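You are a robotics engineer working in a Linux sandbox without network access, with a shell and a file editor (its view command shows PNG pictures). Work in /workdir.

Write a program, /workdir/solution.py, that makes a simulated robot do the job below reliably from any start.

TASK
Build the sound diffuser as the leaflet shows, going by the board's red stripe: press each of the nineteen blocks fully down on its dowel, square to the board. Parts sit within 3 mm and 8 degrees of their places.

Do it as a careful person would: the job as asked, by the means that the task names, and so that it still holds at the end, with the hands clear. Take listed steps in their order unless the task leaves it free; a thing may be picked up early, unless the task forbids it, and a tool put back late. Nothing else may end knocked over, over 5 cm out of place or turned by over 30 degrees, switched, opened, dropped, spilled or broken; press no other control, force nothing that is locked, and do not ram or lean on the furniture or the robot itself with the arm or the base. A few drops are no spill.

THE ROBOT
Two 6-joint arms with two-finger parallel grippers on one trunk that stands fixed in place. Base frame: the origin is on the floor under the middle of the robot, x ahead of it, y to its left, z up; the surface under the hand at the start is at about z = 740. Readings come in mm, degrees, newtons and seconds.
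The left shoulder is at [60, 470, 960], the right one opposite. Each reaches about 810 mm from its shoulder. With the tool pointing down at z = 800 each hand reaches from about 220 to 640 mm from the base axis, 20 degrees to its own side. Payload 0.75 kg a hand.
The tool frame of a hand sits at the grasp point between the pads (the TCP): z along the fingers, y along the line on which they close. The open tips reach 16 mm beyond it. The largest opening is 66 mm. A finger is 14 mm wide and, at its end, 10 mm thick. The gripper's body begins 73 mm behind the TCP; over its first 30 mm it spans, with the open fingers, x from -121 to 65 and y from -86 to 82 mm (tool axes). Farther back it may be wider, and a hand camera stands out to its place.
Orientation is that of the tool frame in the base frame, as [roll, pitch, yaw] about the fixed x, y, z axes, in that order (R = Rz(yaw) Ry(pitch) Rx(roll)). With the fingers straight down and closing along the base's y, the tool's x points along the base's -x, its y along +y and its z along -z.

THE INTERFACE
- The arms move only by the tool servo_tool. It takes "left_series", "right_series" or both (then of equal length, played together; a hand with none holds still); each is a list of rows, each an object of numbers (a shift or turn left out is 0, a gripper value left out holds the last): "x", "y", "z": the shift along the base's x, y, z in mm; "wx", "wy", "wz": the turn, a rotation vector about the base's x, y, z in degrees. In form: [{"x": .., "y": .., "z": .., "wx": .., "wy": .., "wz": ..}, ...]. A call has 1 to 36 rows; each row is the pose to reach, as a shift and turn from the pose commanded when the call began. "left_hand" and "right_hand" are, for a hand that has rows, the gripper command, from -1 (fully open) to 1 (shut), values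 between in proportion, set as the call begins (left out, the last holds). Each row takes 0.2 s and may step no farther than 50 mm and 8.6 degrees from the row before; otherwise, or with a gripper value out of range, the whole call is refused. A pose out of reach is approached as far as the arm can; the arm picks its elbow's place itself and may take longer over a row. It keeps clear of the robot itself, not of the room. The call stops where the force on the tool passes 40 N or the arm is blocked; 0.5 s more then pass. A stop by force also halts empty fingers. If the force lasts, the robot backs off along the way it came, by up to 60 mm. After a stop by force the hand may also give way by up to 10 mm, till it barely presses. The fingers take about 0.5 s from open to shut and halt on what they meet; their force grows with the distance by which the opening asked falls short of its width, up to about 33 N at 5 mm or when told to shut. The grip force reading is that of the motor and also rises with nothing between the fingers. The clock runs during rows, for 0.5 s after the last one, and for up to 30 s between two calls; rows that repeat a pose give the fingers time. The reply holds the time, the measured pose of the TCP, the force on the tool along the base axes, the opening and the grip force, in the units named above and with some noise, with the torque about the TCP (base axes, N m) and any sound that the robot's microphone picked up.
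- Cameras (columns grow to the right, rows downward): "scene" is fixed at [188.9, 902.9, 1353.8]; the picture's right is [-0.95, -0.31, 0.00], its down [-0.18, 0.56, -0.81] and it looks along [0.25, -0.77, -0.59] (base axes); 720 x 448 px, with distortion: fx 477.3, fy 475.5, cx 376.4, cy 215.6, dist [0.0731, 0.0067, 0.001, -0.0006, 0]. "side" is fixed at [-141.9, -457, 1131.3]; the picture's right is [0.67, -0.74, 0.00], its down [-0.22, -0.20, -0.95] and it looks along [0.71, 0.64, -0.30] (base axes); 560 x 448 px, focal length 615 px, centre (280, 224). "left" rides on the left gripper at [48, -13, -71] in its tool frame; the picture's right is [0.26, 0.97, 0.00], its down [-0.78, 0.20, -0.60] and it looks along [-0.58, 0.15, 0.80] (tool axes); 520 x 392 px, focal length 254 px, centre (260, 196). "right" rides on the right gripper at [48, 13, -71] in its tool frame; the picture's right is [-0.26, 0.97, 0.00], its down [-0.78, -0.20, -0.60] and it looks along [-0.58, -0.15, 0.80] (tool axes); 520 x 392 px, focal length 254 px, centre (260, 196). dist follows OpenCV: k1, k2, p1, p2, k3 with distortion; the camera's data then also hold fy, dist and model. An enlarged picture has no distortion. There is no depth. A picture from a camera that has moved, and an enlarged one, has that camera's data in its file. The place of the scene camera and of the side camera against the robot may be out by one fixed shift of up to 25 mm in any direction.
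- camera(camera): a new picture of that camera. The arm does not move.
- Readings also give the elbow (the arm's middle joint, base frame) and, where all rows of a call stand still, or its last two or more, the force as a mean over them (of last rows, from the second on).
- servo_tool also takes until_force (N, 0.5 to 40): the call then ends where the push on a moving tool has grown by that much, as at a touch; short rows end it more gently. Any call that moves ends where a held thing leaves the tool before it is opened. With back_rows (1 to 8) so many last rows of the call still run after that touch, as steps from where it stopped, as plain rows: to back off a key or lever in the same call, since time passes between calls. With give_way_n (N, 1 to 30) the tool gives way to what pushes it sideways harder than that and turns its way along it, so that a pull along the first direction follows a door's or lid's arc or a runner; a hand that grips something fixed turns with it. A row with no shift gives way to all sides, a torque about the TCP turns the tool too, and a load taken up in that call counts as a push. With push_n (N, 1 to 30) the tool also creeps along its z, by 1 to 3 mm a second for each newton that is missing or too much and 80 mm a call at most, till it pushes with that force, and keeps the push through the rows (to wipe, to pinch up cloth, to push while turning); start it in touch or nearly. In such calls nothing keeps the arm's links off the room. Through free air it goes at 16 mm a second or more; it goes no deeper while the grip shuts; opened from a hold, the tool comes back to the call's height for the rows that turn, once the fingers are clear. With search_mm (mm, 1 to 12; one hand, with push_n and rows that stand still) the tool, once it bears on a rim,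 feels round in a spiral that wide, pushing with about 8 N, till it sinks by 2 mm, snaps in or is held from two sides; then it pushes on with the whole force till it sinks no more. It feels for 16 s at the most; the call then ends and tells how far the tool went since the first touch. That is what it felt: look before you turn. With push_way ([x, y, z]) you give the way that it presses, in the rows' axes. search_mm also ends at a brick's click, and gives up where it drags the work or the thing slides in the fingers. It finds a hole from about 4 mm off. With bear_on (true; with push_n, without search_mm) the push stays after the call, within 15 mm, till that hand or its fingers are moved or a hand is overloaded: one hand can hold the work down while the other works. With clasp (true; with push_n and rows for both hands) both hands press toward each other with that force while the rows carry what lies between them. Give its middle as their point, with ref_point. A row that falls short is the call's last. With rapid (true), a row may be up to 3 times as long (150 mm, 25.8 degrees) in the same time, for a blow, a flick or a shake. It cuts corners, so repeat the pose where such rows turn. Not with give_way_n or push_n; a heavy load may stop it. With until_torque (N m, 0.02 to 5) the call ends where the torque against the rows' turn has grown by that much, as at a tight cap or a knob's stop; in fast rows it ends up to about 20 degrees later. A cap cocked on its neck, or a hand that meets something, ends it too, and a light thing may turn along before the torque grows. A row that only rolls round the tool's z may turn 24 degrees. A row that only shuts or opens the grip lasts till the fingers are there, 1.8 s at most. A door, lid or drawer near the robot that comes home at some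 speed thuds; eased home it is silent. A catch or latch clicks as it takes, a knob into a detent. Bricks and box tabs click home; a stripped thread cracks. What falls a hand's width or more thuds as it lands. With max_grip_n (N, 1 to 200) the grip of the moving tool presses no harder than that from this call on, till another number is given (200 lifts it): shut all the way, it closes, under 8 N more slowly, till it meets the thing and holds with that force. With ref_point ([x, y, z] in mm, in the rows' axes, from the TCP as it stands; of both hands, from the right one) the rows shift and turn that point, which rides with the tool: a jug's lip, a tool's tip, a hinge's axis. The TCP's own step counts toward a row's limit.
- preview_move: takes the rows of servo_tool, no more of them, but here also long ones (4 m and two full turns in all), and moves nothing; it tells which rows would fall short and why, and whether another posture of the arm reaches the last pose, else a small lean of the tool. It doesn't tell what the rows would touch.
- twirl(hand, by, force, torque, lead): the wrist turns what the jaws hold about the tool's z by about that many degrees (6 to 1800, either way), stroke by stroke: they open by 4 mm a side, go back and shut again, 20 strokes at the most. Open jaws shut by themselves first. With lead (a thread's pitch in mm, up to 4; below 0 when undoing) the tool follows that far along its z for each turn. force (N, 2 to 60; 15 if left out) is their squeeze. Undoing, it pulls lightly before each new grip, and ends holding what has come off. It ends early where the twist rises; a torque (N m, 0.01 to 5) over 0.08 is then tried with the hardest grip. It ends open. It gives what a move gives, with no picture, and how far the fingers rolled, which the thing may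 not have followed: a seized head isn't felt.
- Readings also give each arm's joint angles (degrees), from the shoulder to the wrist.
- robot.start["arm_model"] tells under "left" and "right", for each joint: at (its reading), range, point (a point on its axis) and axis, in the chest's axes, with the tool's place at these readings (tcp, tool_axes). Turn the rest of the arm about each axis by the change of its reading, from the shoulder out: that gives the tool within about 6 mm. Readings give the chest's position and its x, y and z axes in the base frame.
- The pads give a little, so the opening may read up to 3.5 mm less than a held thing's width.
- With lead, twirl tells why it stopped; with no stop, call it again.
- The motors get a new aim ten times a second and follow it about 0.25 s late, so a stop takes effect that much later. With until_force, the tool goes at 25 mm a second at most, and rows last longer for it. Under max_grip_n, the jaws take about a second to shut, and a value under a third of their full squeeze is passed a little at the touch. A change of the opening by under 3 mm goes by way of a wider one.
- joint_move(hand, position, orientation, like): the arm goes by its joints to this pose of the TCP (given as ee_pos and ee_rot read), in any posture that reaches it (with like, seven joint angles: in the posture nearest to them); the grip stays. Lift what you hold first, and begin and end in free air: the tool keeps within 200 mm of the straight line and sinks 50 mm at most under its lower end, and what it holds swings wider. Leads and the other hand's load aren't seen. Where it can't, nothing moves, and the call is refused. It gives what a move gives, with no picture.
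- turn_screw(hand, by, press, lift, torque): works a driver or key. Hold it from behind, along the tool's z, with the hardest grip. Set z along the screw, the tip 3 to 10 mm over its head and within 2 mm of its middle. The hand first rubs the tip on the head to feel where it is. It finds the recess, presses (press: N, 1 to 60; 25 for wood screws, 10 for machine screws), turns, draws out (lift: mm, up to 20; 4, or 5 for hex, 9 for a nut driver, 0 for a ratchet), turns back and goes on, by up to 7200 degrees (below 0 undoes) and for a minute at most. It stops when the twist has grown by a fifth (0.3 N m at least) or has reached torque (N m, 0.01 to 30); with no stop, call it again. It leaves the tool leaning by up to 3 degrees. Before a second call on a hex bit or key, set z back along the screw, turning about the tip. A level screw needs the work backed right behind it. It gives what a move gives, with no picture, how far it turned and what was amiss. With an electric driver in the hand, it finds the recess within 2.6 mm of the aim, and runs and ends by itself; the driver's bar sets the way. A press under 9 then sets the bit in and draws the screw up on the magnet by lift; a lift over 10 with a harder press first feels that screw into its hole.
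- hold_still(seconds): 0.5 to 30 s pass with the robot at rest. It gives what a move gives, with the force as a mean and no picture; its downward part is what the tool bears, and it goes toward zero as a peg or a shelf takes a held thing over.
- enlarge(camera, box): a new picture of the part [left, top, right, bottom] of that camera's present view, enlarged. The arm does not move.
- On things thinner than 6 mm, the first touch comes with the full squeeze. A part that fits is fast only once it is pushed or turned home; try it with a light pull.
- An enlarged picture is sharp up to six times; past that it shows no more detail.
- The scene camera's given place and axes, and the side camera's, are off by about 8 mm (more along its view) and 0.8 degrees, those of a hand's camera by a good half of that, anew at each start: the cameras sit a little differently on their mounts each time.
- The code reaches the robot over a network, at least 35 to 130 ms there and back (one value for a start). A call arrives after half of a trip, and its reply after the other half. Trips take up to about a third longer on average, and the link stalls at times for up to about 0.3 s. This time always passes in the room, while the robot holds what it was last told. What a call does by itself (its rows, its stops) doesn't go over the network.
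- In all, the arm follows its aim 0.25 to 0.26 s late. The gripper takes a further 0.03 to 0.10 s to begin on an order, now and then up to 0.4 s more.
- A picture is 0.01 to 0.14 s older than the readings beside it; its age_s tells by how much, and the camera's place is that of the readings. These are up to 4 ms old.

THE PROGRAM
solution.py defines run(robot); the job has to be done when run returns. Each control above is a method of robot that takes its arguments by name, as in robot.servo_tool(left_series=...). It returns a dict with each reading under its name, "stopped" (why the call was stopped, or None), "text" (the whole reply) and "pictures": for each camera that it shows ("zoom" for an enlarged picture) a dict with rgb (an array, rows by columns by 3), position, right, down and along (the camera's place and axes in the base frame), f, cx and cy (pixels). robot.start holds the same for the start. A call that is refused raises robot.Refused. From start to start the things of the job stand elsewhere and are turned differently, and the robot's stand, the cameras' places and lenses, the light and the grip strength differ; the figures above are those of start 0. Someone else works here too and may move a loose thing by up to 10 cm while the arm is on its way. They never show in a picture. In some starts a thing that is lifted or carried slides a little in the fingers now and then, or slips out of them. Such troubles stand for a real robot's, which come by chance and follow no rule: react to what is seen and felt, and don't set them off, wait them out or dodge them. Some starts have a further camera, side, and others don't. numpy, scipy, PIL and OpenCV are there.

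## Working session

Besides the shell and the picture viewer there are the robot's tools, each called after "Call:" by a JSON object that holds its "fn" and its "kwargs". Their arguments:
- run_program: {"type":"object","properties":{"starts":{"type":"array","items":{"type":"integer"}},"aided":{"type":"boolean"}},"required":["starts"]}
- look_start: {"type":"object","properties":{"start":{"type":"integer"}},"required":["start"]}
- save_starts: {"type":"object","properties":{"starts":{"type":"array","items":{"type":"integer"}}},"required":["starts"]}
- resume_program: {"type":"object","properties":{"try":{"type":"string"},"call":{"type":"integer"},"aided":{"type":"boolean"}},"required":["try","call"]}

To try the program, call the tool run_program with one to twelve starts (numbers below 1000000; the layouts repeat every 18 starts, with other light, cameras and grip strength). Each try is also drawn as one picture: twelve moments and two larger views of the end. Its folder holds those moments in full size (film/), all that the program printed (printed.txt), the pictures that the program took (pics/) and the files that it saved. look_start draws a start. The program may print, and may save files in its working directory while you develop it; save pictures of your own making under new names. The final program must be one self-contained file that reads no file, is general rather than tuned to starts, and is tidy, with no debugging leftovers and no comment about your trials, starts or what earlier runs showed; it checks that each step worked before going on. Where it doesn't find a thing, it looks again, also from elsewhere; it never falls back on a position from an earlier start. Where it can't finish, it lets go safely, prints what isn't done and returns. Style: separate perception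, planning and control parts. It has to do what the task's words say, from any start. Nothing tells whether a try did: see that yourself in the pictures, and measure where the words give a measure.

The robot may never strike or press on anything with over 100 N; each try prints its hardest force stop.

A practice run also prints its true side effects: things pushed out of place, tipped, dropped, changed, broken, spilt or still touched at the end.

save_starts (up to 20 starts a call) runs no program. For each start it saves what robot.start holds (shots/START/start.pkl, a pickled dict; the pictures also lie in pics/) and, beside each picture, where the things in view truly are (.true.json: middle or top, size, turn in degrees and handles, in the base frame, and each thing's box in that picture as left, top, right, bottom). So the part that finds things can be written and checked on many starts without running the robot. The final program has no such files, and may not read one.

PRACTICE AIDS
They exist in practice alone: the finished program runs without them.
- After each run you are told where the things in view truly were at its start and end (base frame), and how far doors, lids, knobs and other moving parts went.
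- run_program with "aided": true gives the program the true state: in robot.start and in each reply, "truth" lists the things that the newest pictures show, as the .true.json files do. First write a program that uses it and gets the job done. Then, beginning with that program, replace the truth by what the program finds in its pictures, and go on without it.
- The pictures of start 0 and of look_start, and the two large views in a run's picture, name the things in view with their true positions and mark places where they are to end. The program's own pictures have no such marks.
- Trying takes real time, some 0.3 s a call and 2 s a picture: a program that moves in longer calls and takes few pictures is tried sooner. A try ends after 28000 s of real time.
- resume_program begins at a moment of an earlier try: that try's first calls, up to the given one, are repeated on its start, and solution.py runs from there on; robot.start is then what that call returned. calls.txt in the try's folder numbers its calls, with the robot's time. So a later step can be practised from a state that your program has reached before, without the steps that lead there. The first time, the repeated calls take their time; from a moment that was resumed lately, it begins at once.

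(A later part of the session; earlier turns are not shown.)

```bash
cd /workdir && cat src/h_control.py src/j_job.py
```

```text
# ======================================================================================
# Control: one arm with its gripper and its camera
# ======================================================================================

ROW_KEYS = ("x", "y", "z", "wx", "wy", "wz")
ROW_UNITS = np.array([1, 1, 1, DEG, DEG, DEG])
JOINT_STIFFNESS = np.array([280.0, 280.0, 280.0, 40.0, 40.0, 40.0]) * 1000    # N mm per radian
DEAD_ZONE = np.array([0.04, 0.04, 0.04, 0.1, 0.1, 0.1]) * DEG


class Setback(Exception):
    """A step went wrong, and the job has to be planned anew."""


class Arm:
    """One arm. Its aims are true tool poses in the map; the lag of its joints is allowed for."""

    def __init__(self, robot, side):
        self.robot, self.side = robot, side
        self.chain = Chain(robot.start["arm_model"][side], np.array(robot.start["chest position"]))
        self.calibration = Calibration(self.chain)
        self._take(robot.start)
        self.command = self.reading
        self.command_known = False
        self.trim = np.zeros(6)     # what the joints have lately lagged beyond the usual
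        self.sounds = []
        self.nominal_mount = inverse(self.reading) @ View(robot.start["pictures"][side]).reported
        self.mount = self.nominal_mount     # the camera's pose in the tool frame
        self.grey = None
        self.load = None            # the block in the fingers, in the tool frame
        self.load_seen = False      # whether the last picture showed how it lies

    def _take(self, reply):
        turn = Rotation.from_euler("xyz", reply[self.side + "_ee_rot"], degrees=True).as_matrix()
        self.reading = pose_of(turn, reply[self.side + "_ee_pos"])
        self.opening = reply[self.side + "_width"]
        self.angles = reply[self.side + "_joint angles"]

    @property
    def joints(self):
        return self.chain.joints(self.reading)

    @property
    def tool(self):
        return self.calibration.tool(self.joints)

    @property
    def slide_room(self):
        """How far the load can slide down before it leaves the fingers."""
        top = carry(self.tool, self.load.corners)[:, 2].max()
        return max(top - carry(self.tool, [0, 0, TIP_Z])[2], 0)

    @property
    def latched(self):
        """Was the last sound that of a block snapping home?"""
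        return self.sounds[-1:] == ["snap"]

    def slack(self, tool):
        return self.chain.slack(self.calibration.reading_for(tool))

    def take_bearings(self):
        """Commands the present pose outright, so that rows start from a known one. Needs free air."""
        if not self.command_known:
            pose = self.chain.forward(self.joints + self.chain.lag(self.joints, 0))
            angles = Rotation.from_matrix(pose[:3, :3]).as_euler("xyz", degrees=True)
            try:
                reply = self.robot.joint_move(hand=self.side, position=pose[:3, 3].tolist(),
                                              orientation=angles.tolist(), like=list(self.angles))
            except self.robot.Refused:
                return
            self._take(reply)
            self.command, self.command_known = pose, not reply["stopped"]

    def _send(self, commands, **options):
        """Plays commanded poses as rows."""
        rows = []
        for last, pose in zip([self.command] + commands, commands):
            twist = twist_between(last, pose)
            count = int(max(np.linalg.norm(twist[:3]) / 48, np.linalg.norm(twist[3:]) / (8 * DEG))) + 1
            rows += [nudged(last, twist * (k + 1) / count) for k in range(count)]
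        while rows:
            twists = list(itertools.takewhile(lambda twist: np.linalg.norm(twist[3:]) < 160 * DEG,
                                              (twist_between(self.command, row) for row in rows[:36])))
            series = [dict(zip(ROW_KEYS, map(float, twist / ROW_UNITS))) for twist in twists]
            reply = self.robot.servo_tool(**{self.side + "_series": series}, **options)
            self._take(reply)
            self.sounds += re.findall(r"\b(snap|pop)\b", " ".join(re.findall(r"heard: (.*)", reply["text"])))
            self.command, rows = rows[len(series) - 1], rows[len(series):]
            if reply["stopped"] or "out of reach" in reply["text"]:
                self.command, self.command_known = self.reading, False
                raise Setback(f"the {self.side} arm stopped: {reply['stopped'] or 'out of reach'}")

    def follow(self, path, push=0.0):
        """Goes through tool poses, one a row, and bears down with so many newtons at the end."""
        last, heading, commands = self.joints, np.zeros(6), []
        for k, pose in enumerate(path):
            aim = self.calibration.reading_for(pose)
            moving = np.abs(aim - last) > DEAD_ZONE
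            heading, last = np.where(moving, np.sign(aim - last), heading), np.where(moving, aim, last)
            lean = -self.chain.jacobian(aim)[2] * push * (k + 1) / len(path) / JOINT_STIFFNESS
            commands.append(self.chain.forward(aim + self.chain.lag(aim, heading) + self.trim + lean))
        self._send(commands)

    def travel(self, route):
        self.trim = np.zeros(6)
        self.follow(route)
        self.take_bearings()

    def glide(self, goal, step=8.0, push=0.0):
        """Goes straight to the goal, by so many mm a row, and slows down at the end."""
        start = self.tool
        twist = twist_between(start, goal)
        count = int(max(np.linalg.norm(twist[:3]) / step, np.linalg.norm(twist[3:]) / (3 * DEG)) * 1.5) + 2
        self.follow([nudged(start, twist * share) for share in np.sin(np.arange(1, count + 1) / count * QUARTER)], push)

    def miss(self, goal):
        """How far the foot of the held block, or else the tool, lies from where the goal has it."""
        point = np.zeros(3)
        if self.load:
            point = self.load.corners[np.argsort(carry(goal, self.load.corners)[:, 2])[:4]].mean(0)
        return carry(self.tool, point) - carry(goal, point)

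    def settle(self, goal, within, tries=4):
        """Glides to a goal in free air, and corrects till it is within so many mm sideways."""
        for attempt in range(tries):
            if np.linalg.norm(self.miss(goal) * [1, 1, 0.4]) < within:
                return
            if attempt:
                error = self.calibration.reading_for(goal) - self.joints
                self.trim += np.clip(0.4 * error, -0.12 * DEG, 0.12 * DEG)
            self.glide(goal)

    def set_opening(self, opening):
        if abs(opening - self.opening) > 1.5:
            self._send([self.command], **{self.side + "_hand": 1 - 2 * opening / FULL_OPENING})

    def holds_block(self):
        return SIDE - 4 < self.opening < SIDE + 2.5

    def snapshot(self):
        picture = self.robot.camera(camera=self.side)["pictures"][self.side]
        self.reading = View(picture).reported @ inverse(self.nominal_mount)
        return picture

    def view_of(self, picture):
        """A picture of this arm's camera as a view, posed as the calibration believes, and the joints then."""
        view = View(picture)
        joints = self.chain.joints(view.reported @ inverse(self.nominal_mount))
        view.pose, view.grey = self.calibration.tool(joints) @ self.mount, self.grey
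        view.add_riders(carry_planes(inverse(self.mount), finger_solids(self.opening)))
        return view, joints


# ======================================================================================
# The job: looking
# ======================================================================================

# Tool poses that together overlook all the table in reach: x, y, z, yaw and outward lean (degrees)
SURVEY = {
    "left": [(300, 200, 1060, 0, 0), (400, 200, 1040, 0, 15), (420, 120, 1000, -80, 0), (300, 20, 1020, 0, 0),
             (420, 330, 1000, 80, 0), (400, 430, 1030, 0, 15), (290, 450, 1040, 20, 0)],
    "right": [(300, -40, 1020, 0, 0), (400, -120, 1020, 0, 15), (420, -120, 1000, -70, 0), (300, -200, 1020, 0, 0)],
}
PARKS = {"left": (300, 450, 1000, 0, 0), "right": (300, -400, 1020, 0, 0)}


class GiveUp(Exception):
    """The job cannot be finished."""


def tool_pose(x, y, z, yaw, lean):
    return shifted(x, y, z) @ turned(z=yaw * DEG) @ turned(y=-lean * DEG) @ TOOL_DOWN


class Scout:
    """Moves the hands about in free air, and keeps the map up to date."""

    def __init__(self, robot):
        self.robot = robot
        self.arms = [Arm(robot, side) for side in ("left", "right")]
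        self.world = World([arm.calibration for arm in self.arms])
        self.planner = Planner(self.world, self.arms)
        self.readings = Counter()       # of the leaflet
        self.parked = set()

    def park(self, arm):
        if arm not in self.parked:
            arm.travel(route(arm, Room(self.world), tool_pose(*PARKS[arm.side])))
            self.parked.add(arm)

    def go(self, arm, goal):
        """Takes a hand to a pose, with the other one out of the way."""
        for other in self.arms:
            if other is not arm:
                self.park(other)
        self.parked.discard(arm)
        arm.travel(route(arm, Room(self.world), goal))

    def look(self, arm):
        """Takes a picture into the map; tells whether it could be placed there."""
        view, joints = arm.view_of(arm.snapshot())
        if arm.load:
            if not arm.holds_block():
                raise Setback("the block has left the fingers")
            share, pose = fit_load(view, arm.mount, arm.load, self.world.blocks)
            arm.load_seen = share > 0.7
            if arm.load_seen:
                arm.load.pose = pose
            view.add_riders(carry_planes(inverse(arm.mount), arm.load.solids))
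        return self._observe(arm, view, joints)

    def _observe(self, arm, view, joints):
        world = self.world
        if not world.observe(view, arm.calibration, joints, arm.mount):
            return False
        self.planner.eyes.append(view.eye)
        if world.leaflet and not world.plan:
            plan = read_plan(view, world.leaflet, world.blocks)
            if plan:
                self.readings[tuple(plan.items())] += 1
                if self.readings[tuple(plan.items())] > max(1, self.readings.total() / 2):
                    world.set_plan(plan)
        return True

    def look_at(self, points, distance, arms=None):
        arm, tool = self.planner.viewpoint(np.reshape(points, (-1, 3)), distance, arms)
        if arm is None:
            return False
        self.go(arm, clear_above(arm, Room(self.world), tool))
        return self.look(arm)

    def survey(self, arm):
        """Calibrates an arm and its camera on pictures of the whole table; looks again till they tell."""
        pictures, pending = [self.robot.start["pictures"][arm.side]], []
        arm.set_opening(FULL_OPENING)
        for offset in ((0, 0, 0, 0, 0), (-20, 60, 10, 15, 8), (-10, -60, -20, -15, -8)):
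            for place in SURVEY[arm.side]:
                self.go(arm, tool_pose(*np.add(place, offset)))
                pending.append(arm.snapshot())
                pictures.append(pending[-1])
            arm.mount, merit = calibrate_mount(pictures, arm.nominal_mount, arm.opening)
            if merit < 0.9:
                continue
            arm.grey = table_grey([arm.view_of(picture)[0] for picture in pictures])
            count = len(pending)
            for _ in range(2):
                pending = [picture for picture in pending if not self._observe(arm, *arm.view_of(picture))]
            if len(pending) <= count - 2:
                return
        raise GiveUp(f"the {arm.side} camera could not be set on the board")

    def read_leaflet(self):
        world = self.world
        for _ in range(10):
            if world.plan:
                return
            if world.leaflet:
                self.look_at(plan_points(world.leaflet, rectangle(0, BOARD_HALF)[:4]), 230)
            else:
                self.look_at(world.board.middle + [190, -60, 60], 330)
        raise GiveUp("the leaflet could not be read")

    def seek(self, colours, looks):
        """Looks where the table has not shown yet, till no block of these colours is lacking."""
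        searched = []
        while any(self.world.lacking(colour) > 0 for colour in colours) and len(searched) < looks:
            searched.append(self.planner.blind_spot(searched))
            self.look_at(searched[-1] + grid_of((-20, 20), (-20, 20), 30), 230)

    def look_at_board(self, arms=None):
        """Looks at the board, from one side after another, till it shows where it lies."""
        for _ in range(6):
            self.look_at(self.world.board.corners[1::2] + [0, 0, 40], 250, arms)
            if self.world.confirms_board():
                return
        raise GiveUp("the board is not to be found")


# ======================================================================================
# The job: handling the blocks
# ======================================================================================

PUSHES = (5.0, 10.0, 15.0, 20.0)    # N
ON_DOWEL, FULLY_DOWN, SQUARE = 2.5, 2.5, 5 * DEG


def seat_error(board, pose, cell, colour):
    """How far a block lies beside its seat, above it, and turned from it."""
    local = inverse(board.pose @ seat_pose(cell, colour)) @ pose
    return np.linalg.norm(local[:2, 3]), local[2, 3], abs(wrapped(yaw_of(local), QUARTER))


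def sits_well(board, pose, cell, colour):
    return np.less(seat_error(board, pose, cell, colour), (ON_DOWEL, FULLY_DOWN, SQUARE)).all()


class Handler:
    """Takes single blocks, and presses them onto the board or sets them on the table."""

    def __init__(self, scout):
        self.scout, self.world, self.planner = scout, scout.world, scout.planner

    def pick(self, grip, block):
        """Comes over a block, makes sure by sight that it is there, and grips it."""
        arm, world = grip.arm, self.world

        def grasp():
            turn = self.planner.grasp(grip, block, margin=0)[1] if block in world.blocks else None
            if turn is None:
                raise Setback(f"a {block.colour} block is not free to take where it was")
            return turn, turn @ grip.pose, shifted(z=grip.hover(block)) @ turn @ grip.pose

        arm.set_opening(GRASP_OPENING)
        for attempt in range(4):
            self.scout.go(arm, shifted(z=12 * (attempt % 2)) @ grasp()[2])
            self.scout.look(arm)
            turn, tool, hover = grasp()
            twist = twist_between(arm.tool, hover)
            if world.confirms(block) and np.linalg.norm(twist[:2]) < 8 and np.linalg.norm(twist[3:]) < 8 * DEG:
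                break
        else:
            world.lose(block)
            raise Setback(f"a {block.colour} block does not show where it was")
        arm.settle(shifted(z=6 - HOVER) @ hover, 1.8)
        arm.settle(tool, 2.5, tries=2)
        if np.linalg.norm(arm.miss(tool) * [1, 1, 0.7]) > 4:
            raise Setback("the fingers did not get down round the block")
        arm.set_opening(0)
        if not arm.holds_block():
            raise Setback("the fingers did not close on the block")
        world.remove(block)
        place = carry(inverse(arm.tool), turn[:3, 3]) * [1, 0, 1]
        arm.load, arm.load_seen = new_block(block.colour, pose_of(grip.pose[:3, :3].T, place)), False

    def _aim(self, arm, cell):
        """A function that gives the tool's pose with the held block's foot so high over its seat."""
        turn = self.planner.seating(arm, inverse(arm.load.pose), cell, margin=0)[1]
        if turn is None:
            raise Setback("the hand has no room at the dowel")
        board = self.world.board
        seat = inverse(board.pose) @ turn
        return lambda height, aside=(0, 0): board.pose @ shifted(*aside, height) @ seat @ inverse(arm.load.pose)

    def seat(self, arm, cell):
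        """Lowers the held block past its neighbours onto its dowel, presses it down and lets go."""
        levels = gates(self.world, cell)
        for _ in range(3):
            aim = self._line_up(arm, cell, *levels[0])
            if all(self._pass(arm, aim, *level) for level in levels) and self._press(arm, aim, cell):
                return self._leave_seated(arm, cell)
            self.world.board_touched()
            arm.glide(shifted(z=-arm.miss(aim(levels[0][0] + 12))[2]) @ arm.tool)
        raise Setback(f"a {arm.load.colour} block would not go down on its dowel")

    def reseat(self, arm, cell):
        """Squares and presses a block that has been gripped on its dowel."""
        self._press(arm, self._aim(arm, cell), cell)
        self._leave_seated(arm, cell)

    def _line_up(self, arm, cell, height, aside):
        """Brings the held block just over its cell, till pictures confirm the board and the block."""
        world, scout = self.world, self.scout
        scout.go(arm, clear_above(arm, Room(world), drawn_back(arm, self._aim(arm, cell)(height))))
        scout.look(arm)
        if not (world.confirms_board() and arm.load_seen):
            scout.look_at_board([arm])
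        if not arm.load_seen:
            raise Setback("the block does not show in the fingers")
        aim = self._aim(arm, cell)
        for attempt in range(5):
            miss = arm.miss(aim(height + 5, aside))
            if attempt and np.linalg.norm(miss[:2]) < 2 and miss[2] > -3:
                return aim
            if not attempt or np.linalg.norm(miss[:2]) > 6 or miss[2] < -3:
                scout.go(arm, aim(height + 11, aside))
            arm.settle(aim(height + 5, aside), 1.2)
            scout.look(arm)
            if world.board_lost:
                break
        raise Setback("the block could not be lined up with its dowel")

    @staticmethod
    def _pass(arm, aim, height, aside):
        """Lowers the held block's foot past a neighbour's top, or the dowel's; tells whether it got by."""
        for nudge in ((0, 0), (0, 0), (0, 1.5), (0, -1.5), (1.5, 0), (-1.5, 0)):
            arm.settle(aim(height + 4, aside + nudge), 0.9)
            arm.glide(aim(height - 6, aside + nudge), 4)
            if arm.miss(aim(height))[2] < -3:
                return True
        return False

    def _press(self, arm, aim, cell):
        """Presses harder and harder till the block snaps home, or is seen to be fully down.

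        The lightest push stays on, since a block that is lifted by a hair comes unlatched.
        """
        arm.sounds = []
        for push in PUSHES:
            arm.glide(aim(-1), 3, push)
            if arm.latched:
                break
        if push > PUSHES[0]:
            arm.glide(aim(-1), 3, PUSHES[0])
        if arm.latched:
            return True
        self.scout.look(arm)
        return sits_well(self.world.board, arm.tool @ arm.load.pose, cell, arm.load.colour)

    def _leave_seated(self, arm, cell):
        self.world.board_touched()
        self._let_go(arm, RELEASE_OPENING)
        self.world.add_seated(cell, arm.latched)
        self.scout.look(arm)

    @staticmethod
    def _let_go(arm, opening):
        """Opens the fingers and lifts them clear of the block; gives the block's pose."""
        block = new_block(arm.load.colour, arm.tool @ arm.load.pose)
        arm.set_opening(opening)
        arm.load = None
        tips = carry(arm.tool, hand_skin(opening))[:, 2].min()
        arm.glide(shifted(z=block.corners[:, 2].max() + HOVER - tips) @ arm.tool)
        return block.pose

    def put_down(self, arm, spot):
        """Sets the held block on a spot of the table. If it does not show in the fingers, feels for the table."""
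        world, colour = self.world, arm.load.colour

        def aim():
            room = Room(world)
            turn = station(arm, room, spot, inverse(arm.load.pose), 20, GRASP_OPENING, 0)[1]
            if turn is None or room.gap(carry(shifted(z=10) @ turn, block_skin(colour))) < 6:
                raise Setback("the spot on the table is not free")
            return turn @ inverse(arm.load.pose)

        self.scout.go(arm, clear_above(arm, Room(world), aim()))
        self.scout.look(arm)
        tool = aim()
        highest = 0 if arm.load_seen else arm.slide_room
        arm.settle(shifted(z=highest + 7) @ tool, 2.5)
        for height in np.arange(highest, -7, -6):
            arm.glide(shifted(z=height) @ tool, 3, 2.0)
            if arm.miss(shifted(z=height) @ tool)[2] > (-1 if arm.load_seen else 3):
                break
        if not arm.holds_block():
            raise Setback("the block has left the fingers")
        place = self._let_go(arm, GRASP_OPENING)[:2, 3]
        world.add_loose(new_block(colour, pose_of(spot[:3, :3], [*place, spot[2, 3]])), ON_TABLE + spread(2, yaw=3))
        self.scout.look(arm)

    def free_hands(self):
        """Sets down what a hand still holds, and leaves the hands open."""
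        for arm in self.scout.arms:
            if arm.load and not arm.holds_block():
                self.world.forget_near(arm.tool[:3, 3])
                arm.load = None
            if arm.load:
                hold = [(arm, inverse(arm.load.pose))]
                spots = (self.planner.spot_for(arm.load, hold, lie, arm.tool[:3, 3])[1] for lie, _, _ in RIGHTING)
                spot = next((spot for spot in spots if spot is not None), None)
                if spot is None:
                    raise GiveUp("there is no spot to set a block down")
                self.put_down(arm, spot)
            elif arm.opening < RELEASE_OPENING - 2:
                arm.set_opening(RELEASE_OPENING)


# ======================================================================================
# The job: the whole of it
# ======================================================================================

class Builder:
    """Builds the diffuser colour by colour, in the leaflet's order."""

    MOST_SETBACKS, MOST_STEPS, MOST_MENDS = 40, 150, 2

    def __init__(self, robot):
        self.scout = Scout(robot)
        self.world, self.planner = self.scout.world, self.scout.planner
        self.handler = Handler(self.scout)
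        self.setbacks = 0
        self.mends = Counter()
        self.inspected = None       # the seated blocks at the last inspection

    def build(self):
        for arm in self.scout.arms:
            arm.take_bearings()
        for arm in self.scout.arms:
            self.scout.survey(arm)
        self.scout.read_leaflet()
        self._attempt(lambda: self.scout.seek(HEIGHTS, 10))
        for _ in range(self.MOST_STEPS):
            if self._attempt(self._advance):
                return
        raise GiveUp("the job takes too many steps")

    def _attempt(self, step):
        """Does a step; after a setback it frees the hands, so that the job can be planned anew."""
        try:
            return step()
        except Setback as setback:
            print("Trying again:", setback)
            self.setbacks += 1
            if self.setbacks > self.MOST_SETBACKS:
                raise GiveUp("too many steps went wrong") from setback
            return self._attempt(self.handler.free_hands)

    def faulty_cells(self):
        world = self.world
        return [cell for cell, block in world.seated.items()
                if cell in world.unlatched or not sits_well(world.board, block.placed, cell, block.colour)]

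    def _advance(self):
        """Does the next thing that is needed; tells whether the job is finished."""
        world = self.world
        if world.board_lost:
            self.scout.look_at_board()
        for cell in self.faulty_cells():
            move = self.mends[cell] < self.MOST_MENDS and self.planner.regrip(cell)
            if move:
                self.mends[cell] += 1
                return self._make(move, self.handler.reseat)
        colour = next((colour for colour in HEIGHTS if world.open_cells(colour)), None)
        between_colours = colour is None or len(world.open_cells(colour)) == COUNTS[colour]
        if between_colours and world.seated and self.inspected != set(world.seated.values()):
            self.inspected = set(world.seated.values())
            for _ in range(2):
                self.scout.look_at_board()
            return False
        if colour is None:
            return True
        self.scout.seek(HEIGHTS if world.stale.any() else [colour], 6)
        move = self.planner.next_move(colour)
        if move is None:
            raise GiveUp(f"no {colour} block can be brought to its dowel")
        return self._make(move, self.handler.seat)

    def _make(self, move, seat):
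        """Makes a move; if it fails, the planner shuns that way from then on."""
        blame = move.block
        try:
            self.handler.pick(move.grip, move.block)
            if move.cell is None:
                self.handler.put_down(move.grip.arm, move.spot)
            else:
                blame = move.cell
                seat(move.grip.arm, move.cell)
        except Setback:
            self.planner.failures[blame, move.grip.arm, move.grip.tilt] += 1
            raise
        return False

    def leave(self):
        """Takes the hands away."""
        self.handler.free_hands()
        for arm in self.scout.arms:
            self.scout.park(arm)


def run(robot):
    builder = Builder(robot)
    try:
        builder.build()
    except GiveUp as reason:
        print("Not done:", reason)
    builder.leave()
```

```bash
cd /workdir && cat src/e_map.py src/f_kin.py
```

```text
# ======================================================================================
# Perception: the map, and where the hands truly are in it
# ======================================================================================

class Calibration:
    """Where a tool truly is for given joint readings.

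    The unknowns are the zero of each joint, the offsets of the tool and of the shoulder,
    and a small rest that holds only near the posture of the last picture.
    """

    REST = spread(0.6, 0.6, 0.15, 0.15)
    PRIOR = np.r_[np.array([1, 1, 1, 2.5, 2.5, 4]) * DEG, spread(4, 4, 0.6, 0.6), spread(4, 4, 0.4, 0.4), REST]
    size = len(PRIOR)

    def __init__(self, chain):
        self.chain = chain
        self.errors = np.zeros(self.size)
        self.last_joints = np.zeros(6)

    def adjust(self, step):
        self.errors = self.errors + step

    def _ends(self, errors):
        shoulder = shifted(*self.chain.shoulder)
        return nudged(shoulder, errors[12:18]) @ inverse(shoulder), nudged(np.eye(4), errors[6:12])

    def tool(self, joints, errors=None):
        errors = self.errors if errors is None else errors
        base, offset = self._ends(errors)
        return nudged(base @ self.chain.forward(joints + errors[:6]) @ offset, errors[18:])

    def reading_for(self, tool):
        """The joint readings at which the tool truly has this pose."""
        base, offset = self._ends(self.errors)
        return self.chain.joints(inverse(base) @ nudged(tool, -self.errors[18:]) @ inverse(offset)) - self.errors[:6]

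    def slopes(self, joints, mount):
        """The camera's twist for a small change of each unknown."""
        here = self.tool(joints) @ mount
        return np.array([twist_between(here, self.tool(joints, self.errors + step) @ mount) / 1e-4
                         for step in np.eye(self.size) * 1e-4]).T

    def fade(self, joints):
        """Forgets the rest as far as the arm has moved; gives what is kept and the new doubt."""
        kept = np.exp(-0.1 - np.linalg.norm(joints - self.last_joints) / (30 * DEG))
        self.last_joints = joints
        scale = np.r_[np.ones(18), np.full(6, kept)]
        self.errors = self.errors * scale
        drift = np.r_[np.full(6, 0.01 * DEG), spread(0.03, 0.03, 0.005, 0.005), spread(0.03, 0.03)]
        return scale, np.r_[drift, self.REST * np.sqrt(1 - kept ** 2)]


class Belief:
    """One covariance for the poses of all things and the calibrations of both arms."""

    def __init__(self):
        self.members, self.covariance = [], np.zeros((0, 0))

    def rows(self, *members):
        first = dict(zip(self.members, np.cumsum([0] + [member.size for member in self.members])))
        return np.array([first[member] + k for member in members for k in range(member.size)], int)

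    def add(self, member, sigma):
        self.members.append(member)
        self.covariance = np.pad(self.covariance, (0, member.size))
        self.loosen(member, sigma)

    def drop(self, member):
        rows = self.rows(member)
        self.covariance = np.delete(np.delete(self.covariance, rows, 0), rows, 1)
        self.members.remove(member)

    def loosen(self, member, sigma, scale=1.0):
        rows = self.rows(member)
        self.covariance[rows] *= np.reshape(scale, (-1, 1))
        self.covariance[:, rows] *= scale
        self.covariance[rows, rows] += sigma ** 2

    def prior(self, calibration, slopes, things):
        """How the camera and the things hang on all unknowns, and their covariance."""
        matrix = np.zeros((6 + 6 * len(things), len(self.covariance)))
        matrix[:6, self.rows(calibration)] = slopes
        matrix[np.arange(6, len(matrix)), self.rows(*things)] = 1
        return matrix, matrix @ self.covariance @ matrix.T

    def update(self, matrix, prior, fit):
        gain = np.linalg.solve(prior, matrix @ self.covariance).T
        step = gain @ fit.step
        self.covariance = self.covariance - gain @ (prior - fit.covariance) @ gain.T
        self.covariance = (self.covariance + self.covariance.T) / 2
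        for member in self.members:
            member.adjust(step[self.rows(member)])


class World:
    """All that the pictures have shown."""

    UNKNOWN = ON_TABLE + spread(60, yaw=30)

    def __init__(self, calibrations):
        self.belief = Belief()
        for calibration in calibrations:
            self.belief.add(calibration, calibration.PRIOR)
        self.board = self.leaflet = self.plan = None
        self.loose, self.seated = [], {}
        self.unlatched = set()                  # cells whose blocks have not been heard to stay home
        self.fit = Fit({}, {}, None, None)      # of the last picture
        self.board_lost = False
        self.bare = np.zeros((len(WORK_Y), len(WORK_X)), bool)      # seen to be table
        self.strange = np.zeros_like(self.bare)                     # seen to be something else
        self.stale = np.zeros_like(self.bare)                       # not seen since a block went missing

    @property
    def blocks(self):
        return self.loose + list(self.seated.values())

    @property
    def things(self):
        return [thing for thing in (self.board, self.leaflet) if thing] + self.blocks

    @property
    def table(self):
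        """A mask of the work area's grid that the table spans."""
        mask = np.zeros(self.bare.shape, np.uint8)
        if self.bare.any():
            cv2.fillConvexPoly(mask, cv2.convexHull(np.argwhere(self.bare)[:, ::-1].astype(np.int32)), 1)
        return mask

    @property
    def foreign(self):
        """Where something stands on the table that is not known as part of the kit."""
        odd = self.strange & ~self.bare & (cv2.erode(self.table, disc(4)) > cv2.dilate(footprints(self.things), disc(3)))
        return cv2.morphologyEx(odd.astype(np.uint8), cv2.MORPH_OPEN, disc(4)) > 0

    def free_places(self, block, radius):
        """Points of the table with bare room of that radius for the block, and some more."""
        others = [thing for thing in self.things if thing is not block]
        ground = cv2.morphologyEx((self.bare & ~self.stale).astype(np.uint8), cv2.MORPH_CLOSE, disc(3))
        cells = int(radius / STEP)
        free = cv2.erode(ground, disc(cells + 3), borderValue=0) > cv2.dilate(footprints(others), disc(cells + 7))
        return grid_of(WORK_X, WORK_Y, TABLE_Z)[::4, ::4][free[::4, ::4]]

    def lacking(self, colour):
        """How many blocks of a colour are neither on the table nor on the board."""
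        return COUNTS[colour] - sum(block.colour == colour for block in self.blocks)

    def open_cells(self, colour):
        return [cell for cell in self.plan if self.plan[cell] == colour and cell not in self.seated]

    def confirms(self, *things):
        """Did the last picture show these things where they are believed to be?"""
        return self.fit.count(*things) >= 25 and self.fit.share(*things) > 0.6

    def confirms_board(self):
        return self.confirms(self.board, *self.seated.values())

    def set_plan(self, plan):
        self.plan = plan
        self._show_dowels()

    def _show_dowels(self):
        self.board.shape = board_shape(tuple(cell for cell in self.plan if cell not in self.seated))

    def add_loose(self, block, sigma=UNKNOWN):
        self.loose.append(block)
        self.belief.add(block, sigma)

    def add_seated(self, cell, latched):
        self.unlatched = self.unlatched - {cell} if latched else self.unlatched | {cell}
        self.seated[cell] = new_block(self.plan[cell], seat_pose(cell, self.plan[cell]), self.board)
        self.belief.add(self.seated[cell], spread(0.7, 3, 1.5, 3))
        self._show_dowels()

    def remove(self, block):
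        self.belief.drop(block)
        self.loose = [other for other in self.loose if other is not block]
        self.seated = {cell: other for cell, other in self.seated.items() if other is not block}
        if self.plan:
            self._show_dowels()

    def lose(self, block):
        """A block is not where it was."""
        self.remove(block)
        self.forget_near(block.middle)

    def forget_near(self, place):
        """Something may now lie near this place, so the table there has to be seen again."""
        self.stale |= np.linalg.norm(grid_of(WORK_X, WORK_Y, 0)[..., :2] - place[:2], axis=2) < 130

    def board_touched(self):
        self.belief.loosen(self.board, spread(1.5, yaw=0.7))

    def observe(self, view, calibration, joints, mount):
        """Takes in a picture from a hand's camera; tells whether it could be placed in the map."""
        scale, drift = calibration.fade(joints)
        self.belief.loosen(calibration, drift, scale)
        view.pose = anchor = calibration.tool(joints) @ mount
        slopes = calibration.slopes(joints, mount)
        self.fit = Fit({}, {}, None, None)
        if self.board is None:
            self.board = find_board(view, spread(8, 8, 3, 0.1))
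            if self.board is None:
                return False
            self.belief.add(self.board, self.UNKNOWN)
        things = [t for t in self.things if view.inside(view.project(carry(t.placed, t.shape.points))).any()]
        if self.board not in things:
            things.insert(0, self.board)
        for thing in things:
            self.belief.loosen(thing, spread(0.15, 0.2, 0.2, 0.4) if thing.parent else spread(0.3, yaw=0.25))
        priors = {thing: thing.pose for thing in self.things}

        def fitted(things, reaches):
            matrix, prior = self.belief.prior(calibration, slopes, things)
            others = [thing for thing in self.things if thing not in things]
            poses = [anchor] + [priors.setdefault(thing, thing.pose) for thing in things]
            return matrix, prior, refine(view, things, prior, others, reaches, poses)

        doubt = self._aim_doubt(self.belief.prior(calibration, slopes, things)[1])
        unsure = doubt > 2.5
        if unsure:
            aim_camera(view, things, min(doubt, 12))
        *_, fit = fitted(things, (11, 7, 4, 2) if doubt > 1.5 else (7, 4, 2))
        placed = not unsure or (fit.count(*things) > 12 * min(doubt, 10) and fit.share(*things) > 0.65)
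        if placed:
            things = self._revise(view, things, fit, priors, anchor if not unsure else view.pose)
            matrix, prior, self.fit = fitted(things, (4, 2))
        for thing, pose in priors.items():
            thing.pose = pose
        if placed:
            self.belief.update(matrix, prior, self.fit)
            calibration.errors[18:] += twist_between(calibration.tool(joints), view.pose @ inverse(mount))
            self._note_table(view)
        return placed

    @staticmethod
    def _aim_doubt(prior):
        """By how many degrees at the most the camera's aim may be out against the things."""
        sigma = np.sqrt(np.diag(np.linalg.inv(np.linalg.inv(prior)[:6, :6])))
        return 3 * (sigma[3:].max() + sigma[:3].max() / 300) / DEG

    def _revise(self, view, things, fit, priors, camera):
        """Follows things that have been moved and takes in new ones; gives those to be fitted."""
        weak = [t for t in things if t.parent is None and fit.count(t) >= 20 and fit.share(t) < 0.55]
        seated = list(self.seated.values())
        if fit.count(self.board, *seated) >= 30:
            self.board_lost = fit.share(self.board, *seated) < 0.5
        if self.board_lost:
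            view.pose = camera
            for thing in [self.board] + seated:
                thing.pose = priors[thing]
            if follow_board(view, self.board, seated, self.loose):
                self.board_lost, priors[self.board] = False, self.board.pose
                self.belief.loosen(self.board, self.UNKNOWN)
        weak = [thing for thing in weak if thing is not self.board]
        for thing in weak:
            thing.pose = priors[thing]
        fresh = self._discover(view, [thing for thing in self.things if thing not in weak])
        for block in [thing for thing in weak if thing.colour]:
            seen, coloured = colour_share(view, block, self.things)
            if (seen > 0.4 and coloured < 0.6) or not stands_free(block, fresh):
                self.lose(block)
        for block in fresh:
            self._take_in(block, fit)
        if self.leaflet is None:
            self.leaflet = find_leaflet(view, self.board, self.blocks)
            if self.leaflet:
                self.belief.add(self.leaflet, spread(60, 1, 0.7, 30))
                fresh.append(self.leaflet)
        left_out = weak + ([self.board] + seated if self.board_lost else [])
        return [thing for thing in things + fresh if thing in self.things and thing not in left_out]

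    def _discover(self, view, known):
        fresh = []
        for colour in reversed(HEIGHTS):
            fresh += find_blocks(view, colour, STANDING, known + fresh)
        return fresh

    def _take_in(self, block, fit):
        """One block too many is a known one that has been moved, if one is near and unseen."""
        def distance(other):
            return np.linalg.norm(other.middle - block.middle)

        twins = [other for other in self.loose
                 if other.colour == block.colour and fit.share(other) < 0.55 and distance(other) < 140]
        if self.lacking(block.colour) <= 0 and twins:
            self.remove(min(twins, key=distance))
        self.add_loose(block)

    def _note_table(self, view):
        """Notes where the table shows bare, and where something that is not of the kit."""
        grid = grid_of(WORK_X, WORK_Y, TABLE_Z)
        pixels = view.project(grid)
        steep = np.linalg.norm(grid[..., :2] - view.eye[:2], axis=2) < 1.3 * (view.eye[2] - TABLE_Z)
        seen = (sample(cv2.erode(view.past(self.things), disc(3)), pixels) > 0.9) & steep
        bare = cv2.morphologyEx(sample(view.colours["table"], pixels), cv2.MORPH_OPEN, disc(3)) > 0.9
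        self.bare |= seen & bare
        self.strange |= seen & ~bare
        self.stale &= ~(seen & bare)

# ======================================================================================
# Planning: the arm's kinematics
# ======================================================================================

TOOL_DOWN = turned(y=np.pi)


class Chain:
    """An arm of six joints: turn, shoulder, elbow, and a roll-bend-roll wrist."""

    def __init__(self, model, chest):
        shoulder, elbow, wrist = (np.array(model["point"][k]) for k in (1, 3, 5))
        self.shoulder = shoulder + chest
        self.upper = np.linalg.norm(elbow - shoulder)
        self.fore = np.linalg.norm(wrist - elbow)
        self.hand = np.linalg.norm(np.array(model["tcp"]) - wrist)
        forearm = (wrist - elbow) / self.fore
        bend = np.arccos(forearm @ (elbow - shoulder) / self.upper)
        self.crank = model["at"][3] * DEG - bend
        self.limits = np.array([model["range"][k] for k in (0, 1, 3, 4, 5, 6)]) * DEG

    def frames(self, joints):
        """The frame at each joint after its turn, and the tool's."""
        elbow = self.upper * np.array([np.sin(self.crank), 0, np.cos(self.crank)])
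        links = [self.shoulder, np.zeros(3), elbow, np.zeros(3), [0, 0, self.fore], np.zeros(3)]
        pose, frames = np.eye(4), []
        for link, axis, angle in zip(links, (2, 1, 1, 2, 1, 2), joints):
            pose = pose @ pose_of(rotation_of(np.eye(3)[axis] * angle), link)
            frames.append(pose)
        return frames + [pose @ shifted(z=self.hand)]

    def forward(self, joints):
        return self.frames(joints)[-1]

    def jacobian(self, joints):
        """The tool's twist for a small turn of each joint."""
        *frames, tool = self.frames(joints)
        axes = np.array([frame[:3, axis] for frame, axis in zip(frames, (2, 1, 1, 2, 1, 2))])
        arms = tool[:3, 3] - np.array([frame[:3, 3] for frame in frames])
        return np.c_[np.cross(axes, arms), axes].T

    def wrist(self, tool):
        return tool[:3, 3] - self.hand * tool[:3, 2] - self.shoulder

    def joints(self, tool):
        """The elbow-up joint angles for a tool pose; the arm is stretched if it is too far."""
        x, y, z = self.wrist(tool)
        a, b = self.upper, self.fore
        bend = np.arccos(np.clip((x * x + y * y + z * z - a * a - b * b) / (2 * a * b), -1, 1))
        upper = np.arctan2(np.hypot(x, y), z) - np.arctan2(b * np.sin(bend), a + b * np.cos(bend))
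        turn = np.arctan2(y, x)
        r = (rotation_of([0, 0, turn]) @ rotation_of([0, upper + bend, 0])).T @ tool[:3, :3]
        return np.array([turn, upper - self.crank, bend + self.crank, np.arctan2(r[1, 2], r[0, 2]),
                         np.arccos(np.clip(r[2, 2], -1, 1)), np.arctan2(r[2, 1], -r[2, 0])])

    def slack(self, joints):
        """By about how many mm a posture lies inside the range that the arm works well in."""
        a, b = self.upper, self.fore
        stretch = a + b - 5 - np.sqrt(a * a + b * b + 2 * a * b * np.cos(joints[2] - self.crank))
        room = min((joints - self.limits[:, 0]).min(), (self.limits[:, 1] - joints).min()) - 8 * DEG
        return min(stretch, 300 * room, 150 * (joints[4] - 10 * DEG), 60 * (115 * DEG - abs(joints[3])))

    def lag(self, joints, heading):
        """By how much each joint stays behind its command: its sag, and friction against its heading."""
        frames = self.frames(joints)
        upper, fore, hand = np.diff([frames[k][:3, 3] for k in (1, 2, 4, 6)], axis=0) @ frames[0][:3, 0] / 100
        lever = -self.jacobian(joints)[2] / 100
        sag = [0, -0.314 * upper - 0.191 * fore - 0.155 * hand, -0.141 * fore + 0.31 * hand,
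               -0.225 * lever[3], -0.082 * lever[4], 0]
        friction = np.array([0.168, 0.103 + 0.147 * abs(upper + fore), 0.345, 0.184, 0.234, 0.125])
        return (sag + heading * friction) * DEG
```

```bash
cd /workdir && cat src/d_find.py; cat dev/hooks.py
```

```text
# ======================================================================================
# Perception: finding the kit and reading the leaflet
# ======================================================================================

STEP = 2.5
WORK_X, WORK_Y = np.arange(200.0, 780.0, STEP), np.arange(-480.0, 780.0, STEP)
ON_TABLE = spread(0, 0.15, 0.1, 0)
STANDING, LYING, UPSIDE_DOWN = np.eye(4), turned(y=QUARTER), turned(y=np.pi)


def grid_place(points):
    """The column and row of the work area's grid under each point."""
    return (points[..., :2] - [WORK_X[0], WORK_Y[0]]) / STEP


def footprints(things):
    """A mask of the work area's grid under the things."""
    mask = np.zeros((len(WORK_Y), len(WORK_X)), np.uint8)
    for thing in things:
        cv2.fillConvexPoly(mask, cv2.convexHull(np.round(grid_place(thing.corners)).astype(np.int32)), 1)
    return mask


def rest_height(colour, lie):
    """How high the middle of a block is over the table."""
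    return np.abs(lie[2, :3]) @ block_half(colour)


def yaw_turns(first, last, step, lie=STANDING):
    """A lie turned about the vertical; the three numbers are in degrees."""
    return [turned(z=yaw * DEG) @ lie for yaw in np.arange(first, last, step)]


def table_grey(views):
    """The middling colour of what is grey in the middle of the work area."""
    grid = grid_of(np.arange(320, 600, 8), np.arange(-250, 550, 8), TABLE_Z)
    colours = np.concatenate([sample(view.smooth, view.project(grid))[
        sample(view.past_riders, view.project(grid)) > 0.9] for view in views])
    return np.median(colours[np.ptp(colours, axis=1) < 0.35 * colours.max(1)], axis=0)


def patches(view, mask, height, width):
    """Lays a mask on a level; gives the places of its patches that are so wide, nearest first."""
    grid = grid_of(WORK_X, WORK_Y, height)
    fill = cv2.blur(sample(mask, view.project(grid)), (int(width / STEP),) * 2)
    steep = np.linalg.norm(grid[..., :2] - view.eye[:2], axis=2) < 1.8 * (view.eye[2] - height)
    count, labels = cv2.connectedComponents(((fill > 0.88) & steep).astype(np.uint8))
    groups = [grid[labels == k] for k in range(1, count)]
    return sorted(groups, key=lambda places: np.linalg.norm(places.mean(0) - view.eye))


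def find_board(view, camera_sigma):
    """The board, by its red stripe. The believed camera is levelled on it."""
    believed = view.pose
    for places in patches(view, view.colours["red"] * view.past_riders, TABLE_Z + BOARD_TOP, 5):
        middle = places.mean(0)
        way = np.linalg.svd(places - middle, full_matrices=False)[2][0]
        if not 50 < np.ptp(places @ way) < 150:
            continue
        poses = [shifted(*middle) @ turned(z=np.arctan2(*way[1::-1] * sign)) @ shifted(y=-STRIPE_Y)
                 for sign in (-1, 1)]
        wood = grid_of(np.arange(-80, 81, 20), np.arange(-80, 81, 20), 0)
        pose = max(poses, key=lambda p: sample(view.colours["brown"], view.project(carry(p, wood))).sum())
        board, yaw = Thing(board_shape(), pose), yaw_of(pose) / DEG
        near = carry(pose, grid_of(np.arange(-40, 41, 2.5), np.arange(-9, 10, 3), -BOARD_TOP)).reshape(-1, 3)
        search(view, [board], yaw_turns(yaw - 6, yaw + 7, 2), near, 4, view.past_riders)
        fit = refine_one(view, board, ON_TABLE + spread(50, yaw=20), (), (14, 9, 5, 3, 2), camera_sigma)
        if fit.count(board) > 60 and fit.share(board) > 0.65:
            return board
        view.pose = believed
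    return None


def follow_board(view, board, seated, others):
    """Finds a board that has been shifted, with all that sits on it; tells whether it did."""
    before, things = board.pose, [board] + seated
    yaw, steps = yaw_of(before) / DEG, np.arange(-120, 121, 5.0)
    near = (board.middle + grid_of(steps, steps, 0)).reshape(-1, 3)
    for turns, blur in ((yaw_turns(yaw - 30, yaw + 31, 3), 5), (None, 2)):
        if turns is None:
            turns = [turn @ pose_of(board.pose[:3, :3]) for turn in yaw_turns(-3, 3.1, 1)]
            near = (board.middle + grid_of(steps / 15, steps / 15, 0)[::3, ::3]).reshape(-1, 3)
        search(view, things, turns, near, blur, view.past(others))
    sigmas = np.concatenate([spread(), ON_TABLE + spread(8, yaw=4)] + [spread()] * len(seated))
    fit = refine(view, things, np.diag(sigmas ** 2), others)
    if fit.count(*things) > 80 and fit.share(*things) > 0.65:
        return True
    board.pose = before
    return False


def find_leaflet(view, board, others):
    """The card that stands near the board and faces the robot."""
    lean = turned(x=CARD_LEAN)
    card = Thing(leaflet_shape(), lean)
    places = grid_of(np.arange(90, 330, 7), np.arange(-220, 221, 7), 1).reshape(-1, 3) + board.middle
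    panel = [*PRINT_MIDDLE, 0] + grid_of(np.arange(-40, 41, 20), np.arange(-40, 41, 20), 0).reshape(-1, 3)
    free = view.past(others)
    printed = free * sum(view.colours[name] for name in ("yellow", "blue", "brown"))
    tries = []
    for turn in yaw_turns(-126, -53, 4, lean):
        likely = places[sample(printed, view.project(places[:, None] + carry(turn, panel))).mean(1) > 0.4]
        if len(likely):
            tries.append((search(view, [card], [turn], likely, 4, free), card.pose))
    for _, card.pose in sorted(tries, key=lambda entry: -entry[0])[:3]:
        fit = refine_one(view, card, spread(10, 1, 0.7, 4), others, (8, 5, 3, 2))
        if fit.count(card) > 70 and fit.share(card) > 0.72:
            return card
    return None


def colour_share(view, block, others):
    """How much of a block's top is in sight, and how much of that has the block's colour."""
    face = top_face(block)
    seen = view.shows(face, others)
    return seen.mean(), sample(view.colours[block.colour], view.project(face))[seen].sum() / max(seen.sum(), 1)


def stands_free(block, others):
    core = carry(block.placed, block_skin(block.colour, 3.0))
    return gap_between(core, np.concatenate([NO_SOLIDS] + [thing.solids for thing in others])) > 0


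def block_merit(view, block, others):
    """Fits a supposed block; gives the share of its edges that are there, or 0 if it is unlikely."""
    fit = refine_one(view, block, ON_TABLE + spread(4, yaw=6), others)
    whole = facing_edges(view, block).sum()
    seen, coloured = colour_share(view, block, others)
    likely = fit.count(block) > 0.55 * whole and seen > 0.6 and coloured > 0.8 and stands_free(block, others)
    return fit.share(block) * likely


def find_blocks(view, colour, lie, known):
    """Blocks of one colour that rest on the table in one lie and are not known yet."""
    height = rest_height(colour, lie)
    turns = yaw_turns(0, 90 if lie is STANDING else 180, 6, lie)
    blur = 2 if view.eye[2] - TABLE_Z > 250 else 3
    found, tried = [], [np.full(3, np.inf)]
    while True:
        others = known + found
        free = view.past([thing for thing in others if thing.colour])
        count = len(tried)
        for places in patches(view, view.colours[colour] * free, TABLE_Z + 2 * height, 18):
            places = places - [0, 0, height]
            places = places[np.linalg.norm(places[:, None] - tried, axis=2).min(1) > 14]
            if not 3 < len(places) < 1500:
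                continue
            block = new_block(colour, lie)
            if search(view, [block], turns, places[::len(places) // 500 + 1], blur, free) < 0.5:
                tried += list(places[::4])
                continue
            tried.append(block.middle)
            if block_merit(view, block, others) > 0.68:
                found.append(block)
                break
        if len(tried) == count or len(tried) > 1500:
            return found


def fit_load(view, mount, load, others):
    """How a block lies in the fingers, also if it has slid or swung: the share that matches, and the pose."""
    def fitted(pose, reaches):
        probe.pose = pose
        return refine_one(view, probe, sigma, others, reaches).share(probe), probe.pose

    believed, view.pose = view.pose, mount
    others = [Thing(thing.shape, mount @ inverse(believed) @ thing.placed) for thing in others]
    probe = Thing(block_shape(load.colour, even=True), load.pose)
    sigma = np.array([3, 1, 4, 1.5 * DEG, 4 * DEG, 1.5 * DEG])
    best = fitted(load.pose, (9, 5, 3, 2))
    if best[0] < 0.85:
        length = HEIGHTS[load.colour] / 2 + 8
        pads = grid_of(np.arange(-19, 19.1, 1.2), np.arange(-length, length, 1.2), 0)[..., [0, 2, 1]]
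        starts = []
        for pitch, part in itertools.product(np.arange(-40, 41, 4) * DEG, np.array_split(pads, int(length / 12))):
            turn = turned(y=pitch) @ pose_of(load.pose[:3, :3])
            places = [0, load.pose[1, 3], PAD_Z] - carry(turn, part.reshape(-1, 3))
            starts.append((search(view, [probe], [turn], places, 3, view.past_riders), probe.pose))
        for _, start in sorted(starts, key=lambda entry: -entry[0])[:6]:
            share, pose = fitted(start, (5, 3, 2))
            best = max(best, (share - 0.04, pose), key=lambda entry: entry[0])
    view.pose = believed
    return best


def printed_colour(tint):
    """The colour of a square on the card, given as a share of the paper's; None for bare board."""
    light, blue = tint.max(), tint[2] / tint[0]
    if blue > 1.45:
        return "blue"
    if light > 0.6:
        return "yellow" if blue < 0.6 else "white"
    return None if blue < 0.76 else "black"


def plan_points(card, points):
    """Where points of the board's plane lie in the card's view from above."""
    flat = PRINT_MIDDLE + PRINT_SCALE * np.asarray(points, float)
    return carry(card.pose, np.c_[flat, np.zeros(len(flat))])


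def read_plan(view, card, others):
    """The colour for each cell, as the card's view from above shows it; None if unreadable."""
    def colour_at(points, turn=np.eye(2)):
        points = plan_points(card, np.asarray(points) @ turn.T)
        colours = sample(view.smooth, view.project(points))[view.shows(points, others)]
        return np.median(colours, axis=0) if 2 * len(colours) >= len(points) else np.full(3, np.nan)

    paper = colour_at([(x, y) for x in (-120, 120) for y in range(-90, 91, 20)])
    turns = [turned(z=k * QUARTER)[:2, :2] for k in range(4)]
    stripes = np.array([colour_at([(x, STRIPE_Y) for x in range(-50, 51, 10)], turn) for turn in turns])
    patch = np.array(list(itertools.product((-7, 0, 7), repeat=2)))
    turn = turns[np.nan_to_num(stripes[:, 0] / stripes[:, 1]).argmax()]
    tints = np.array([colour_at(cell_centre(cell) + patch, turn) for cell in CELLS]) / paper
    if np.isnan(tints).any() or np.isnan(stripes).any():
        return None
    plan = {cell: colour for cell, colour in zip(CELLS, map(printed_colour, tints)) if colour}
    return plan if all(list(plan.values()).count(c) == n for c, n in COUNTS.items()) else None


# ---- development hooks ----
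import pickle as _pickle, time as _time, traceback as _tb
np.set_printoptions(precision=2,suppress=True,linewidth=200)
class Rec:
    def __init__(s,robot):
        s._r=robot; s.start=robot.start; s.Refused=robot.Refused; s.log=[('start',{},robot.start)]; s.t=0
    def __getattr__(s,n):
        f=getattr(s._r,n)
        def g(**k):
            r=f(**k); s.t=r.get('time_s',s.t); q=dict(r)
            if 'pictures' in q: q['pictures']={c:dict(p,rgb=cv2.imencode('.png',p['rgb'])[1]) for c,p in q['pictures'].items()}
            s.log.append((n,k,q)); return r
        return g
    def save(s):
        _pickle.dump(s.log,open('log.pkl','wb'))
_R=[None];_OUT=['']
def _say(*a): print('[%d %.0fs]'%(len(_R[0].log)-1,_R[0].t),*a)
def _draw(view,things,im,col,others=()):
    if things:
        e=visible_edges(view,things,others)
        if len(e.thing):
            for p in view.project(e.in_map(things)[0]):
                x,y=np.round(p).astype(int); im[y,x]=col
_obs=Scout._observe
def _observe(self,arm,view,joints):
    W=self.world;P=view.pose;t=_time.process_time();ok=_obs(self,arm,view,joints);n=len(_R[0].log)-1
    im=view.rgb.astype(np.uint8);_draw(view,W.things,im,(0,255,0))
    if arm.load:
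        Q,r=view.pose,view.riders;view.pose=arm.mount;view.riders=r[:-1];_draw(view,[arm.load],im,(255,0,255));view.pose,view.riders=Q,r
    _observe.n+=1
    cv2.putText(im,str(n),(4,385),0,.6,(255,255,0),2)
    cv2.imwrite(_OUT[0]+'look%04d_%03d.jpg'%(n,_observe.n),im[...,::-1],[1,92])
    _say(' look',arm.side[0],int(ok),twist_between(P,view.pose)/ROW_UNITS,W.fit.count(*W.things),'%.2f'%W.fit.share(*W.things),[W.lacking(c) for c in HEIGHTS],'LOST'*int(W.board_lost),'%.1fs'%(_time.process_time()-t))
    return ok
_observe.n=0;Scout._observe=_observe
_fl=fit_load
def fit_load(view,mount,load,others):
    s,p=_fl(view,mount,load,others);_say(' load',twist_between(load.pose,p)/ROW_UNITS,'%.2f'%s);return s,p
_cm=calibrate_mount
def calibrate_mount(p,nominal,o):
    m,s=_cm(p,nominal,o);_say('mount',twist_between(nominal,m)/ROW_UNITS,s);return m,s
_nm=Planner.next_move
def _next(self,colour):
    t=_time.process_time();m=_nm(self,colour)
    _say('MOVE',colour,m and (round(m.cost,1),m.block.middle.round(),m.grip.arm.side,m.grip.tilt,m.grip.depth,m.cell,None if m.spot is None else m.spot[:2,3]),'%.1fs'%(_time.process_time()-t));return m
Planner.next_move=_next
_gl=Arm.glide
def _glide(self,goal,step=8.0,push=0.0):
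    try: _gl(self,goal,step,push)
    finally: _say('  glide z%.1f'%goal[2,3],push or '',twist_between(goal,self.tool)/ROW_UNITS,np.array(_R[0].log[-1][2][self.side+'_contact_force']),''.join(self.sounds))
Arm.glide=_glide
_seat=Handler._leave_seated
def _seat2(self,arm,cell):
    _seat(self,arm,cell);W=self.world
    if cell in W.seated: _say('SEATED',cell,np.array(seat_error(W.board,W.seated[cell].placed,cell,W.plan[cell]))/[1,1,DEG],arm.sounds)
Handler._leave_seated=_seat2
_rs=Handler.reseat
def _rs2(self,arm,cell): _say('MEND',cell);_rs(self,arm,cell)
Handler.reseat=_rs2
_init=Scout.__init__;_S=[None]
def _init2(self,robot): _init(self,robot);_S[0]=self
Scout.__init__=_init2
class _P(_pickle.Pickler):
    def persistent_id(s,o): return 'robot' if o is _R[0] else 'cls '+o.__name__ if isinstance(o,type) and globals().get(o.__name__) is o and o.__name__[0]!='_' and o not in (Counter,Rotation) else None
class _U(_pickle.Unpickler):
    def persistent_load(s,p): return _R[0] if p=='robot' else globals()[p[4:]]
_at=Builder._attempt
def _attempt(self,step,*a):
    _P(open(_OUT[0]+'state%04d.pkl'%(len(_R[0].log)-1),'wb')).dump(self.scout);return _at(self,step,*a)
Builder._attempt=_attempt
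_run=run
def run(robot):
    _R[0]=robot=robot if hasattr(type(robot),'replay') else Rec(robot);t=_time.time()
    try: _run(robot)
    except Exception: print(_tb.format_exc())
    finally: robot.save()
    W=_S[0].world
    E=np.array([seat_error(W.board,b.placed,c,b.colour) for c,b in W.seated.items()]+[(0,0,0)])
    _say('END seated',len(W.seated),'worst',np.abs(E).max(0)/[1,1,DEG],'real %.0fs cpu %.0fs'%(_time.time()-t,_time.process_time()))
    cv2.imwrite(_OUT[0]+'grid.png',np.dstack([W.bare*120,W.bare*120+footprints(W.things)*100,W.foreign*255]).astype(np.uint8))
    if not _OUT[0]: print('\n'*3000)
```

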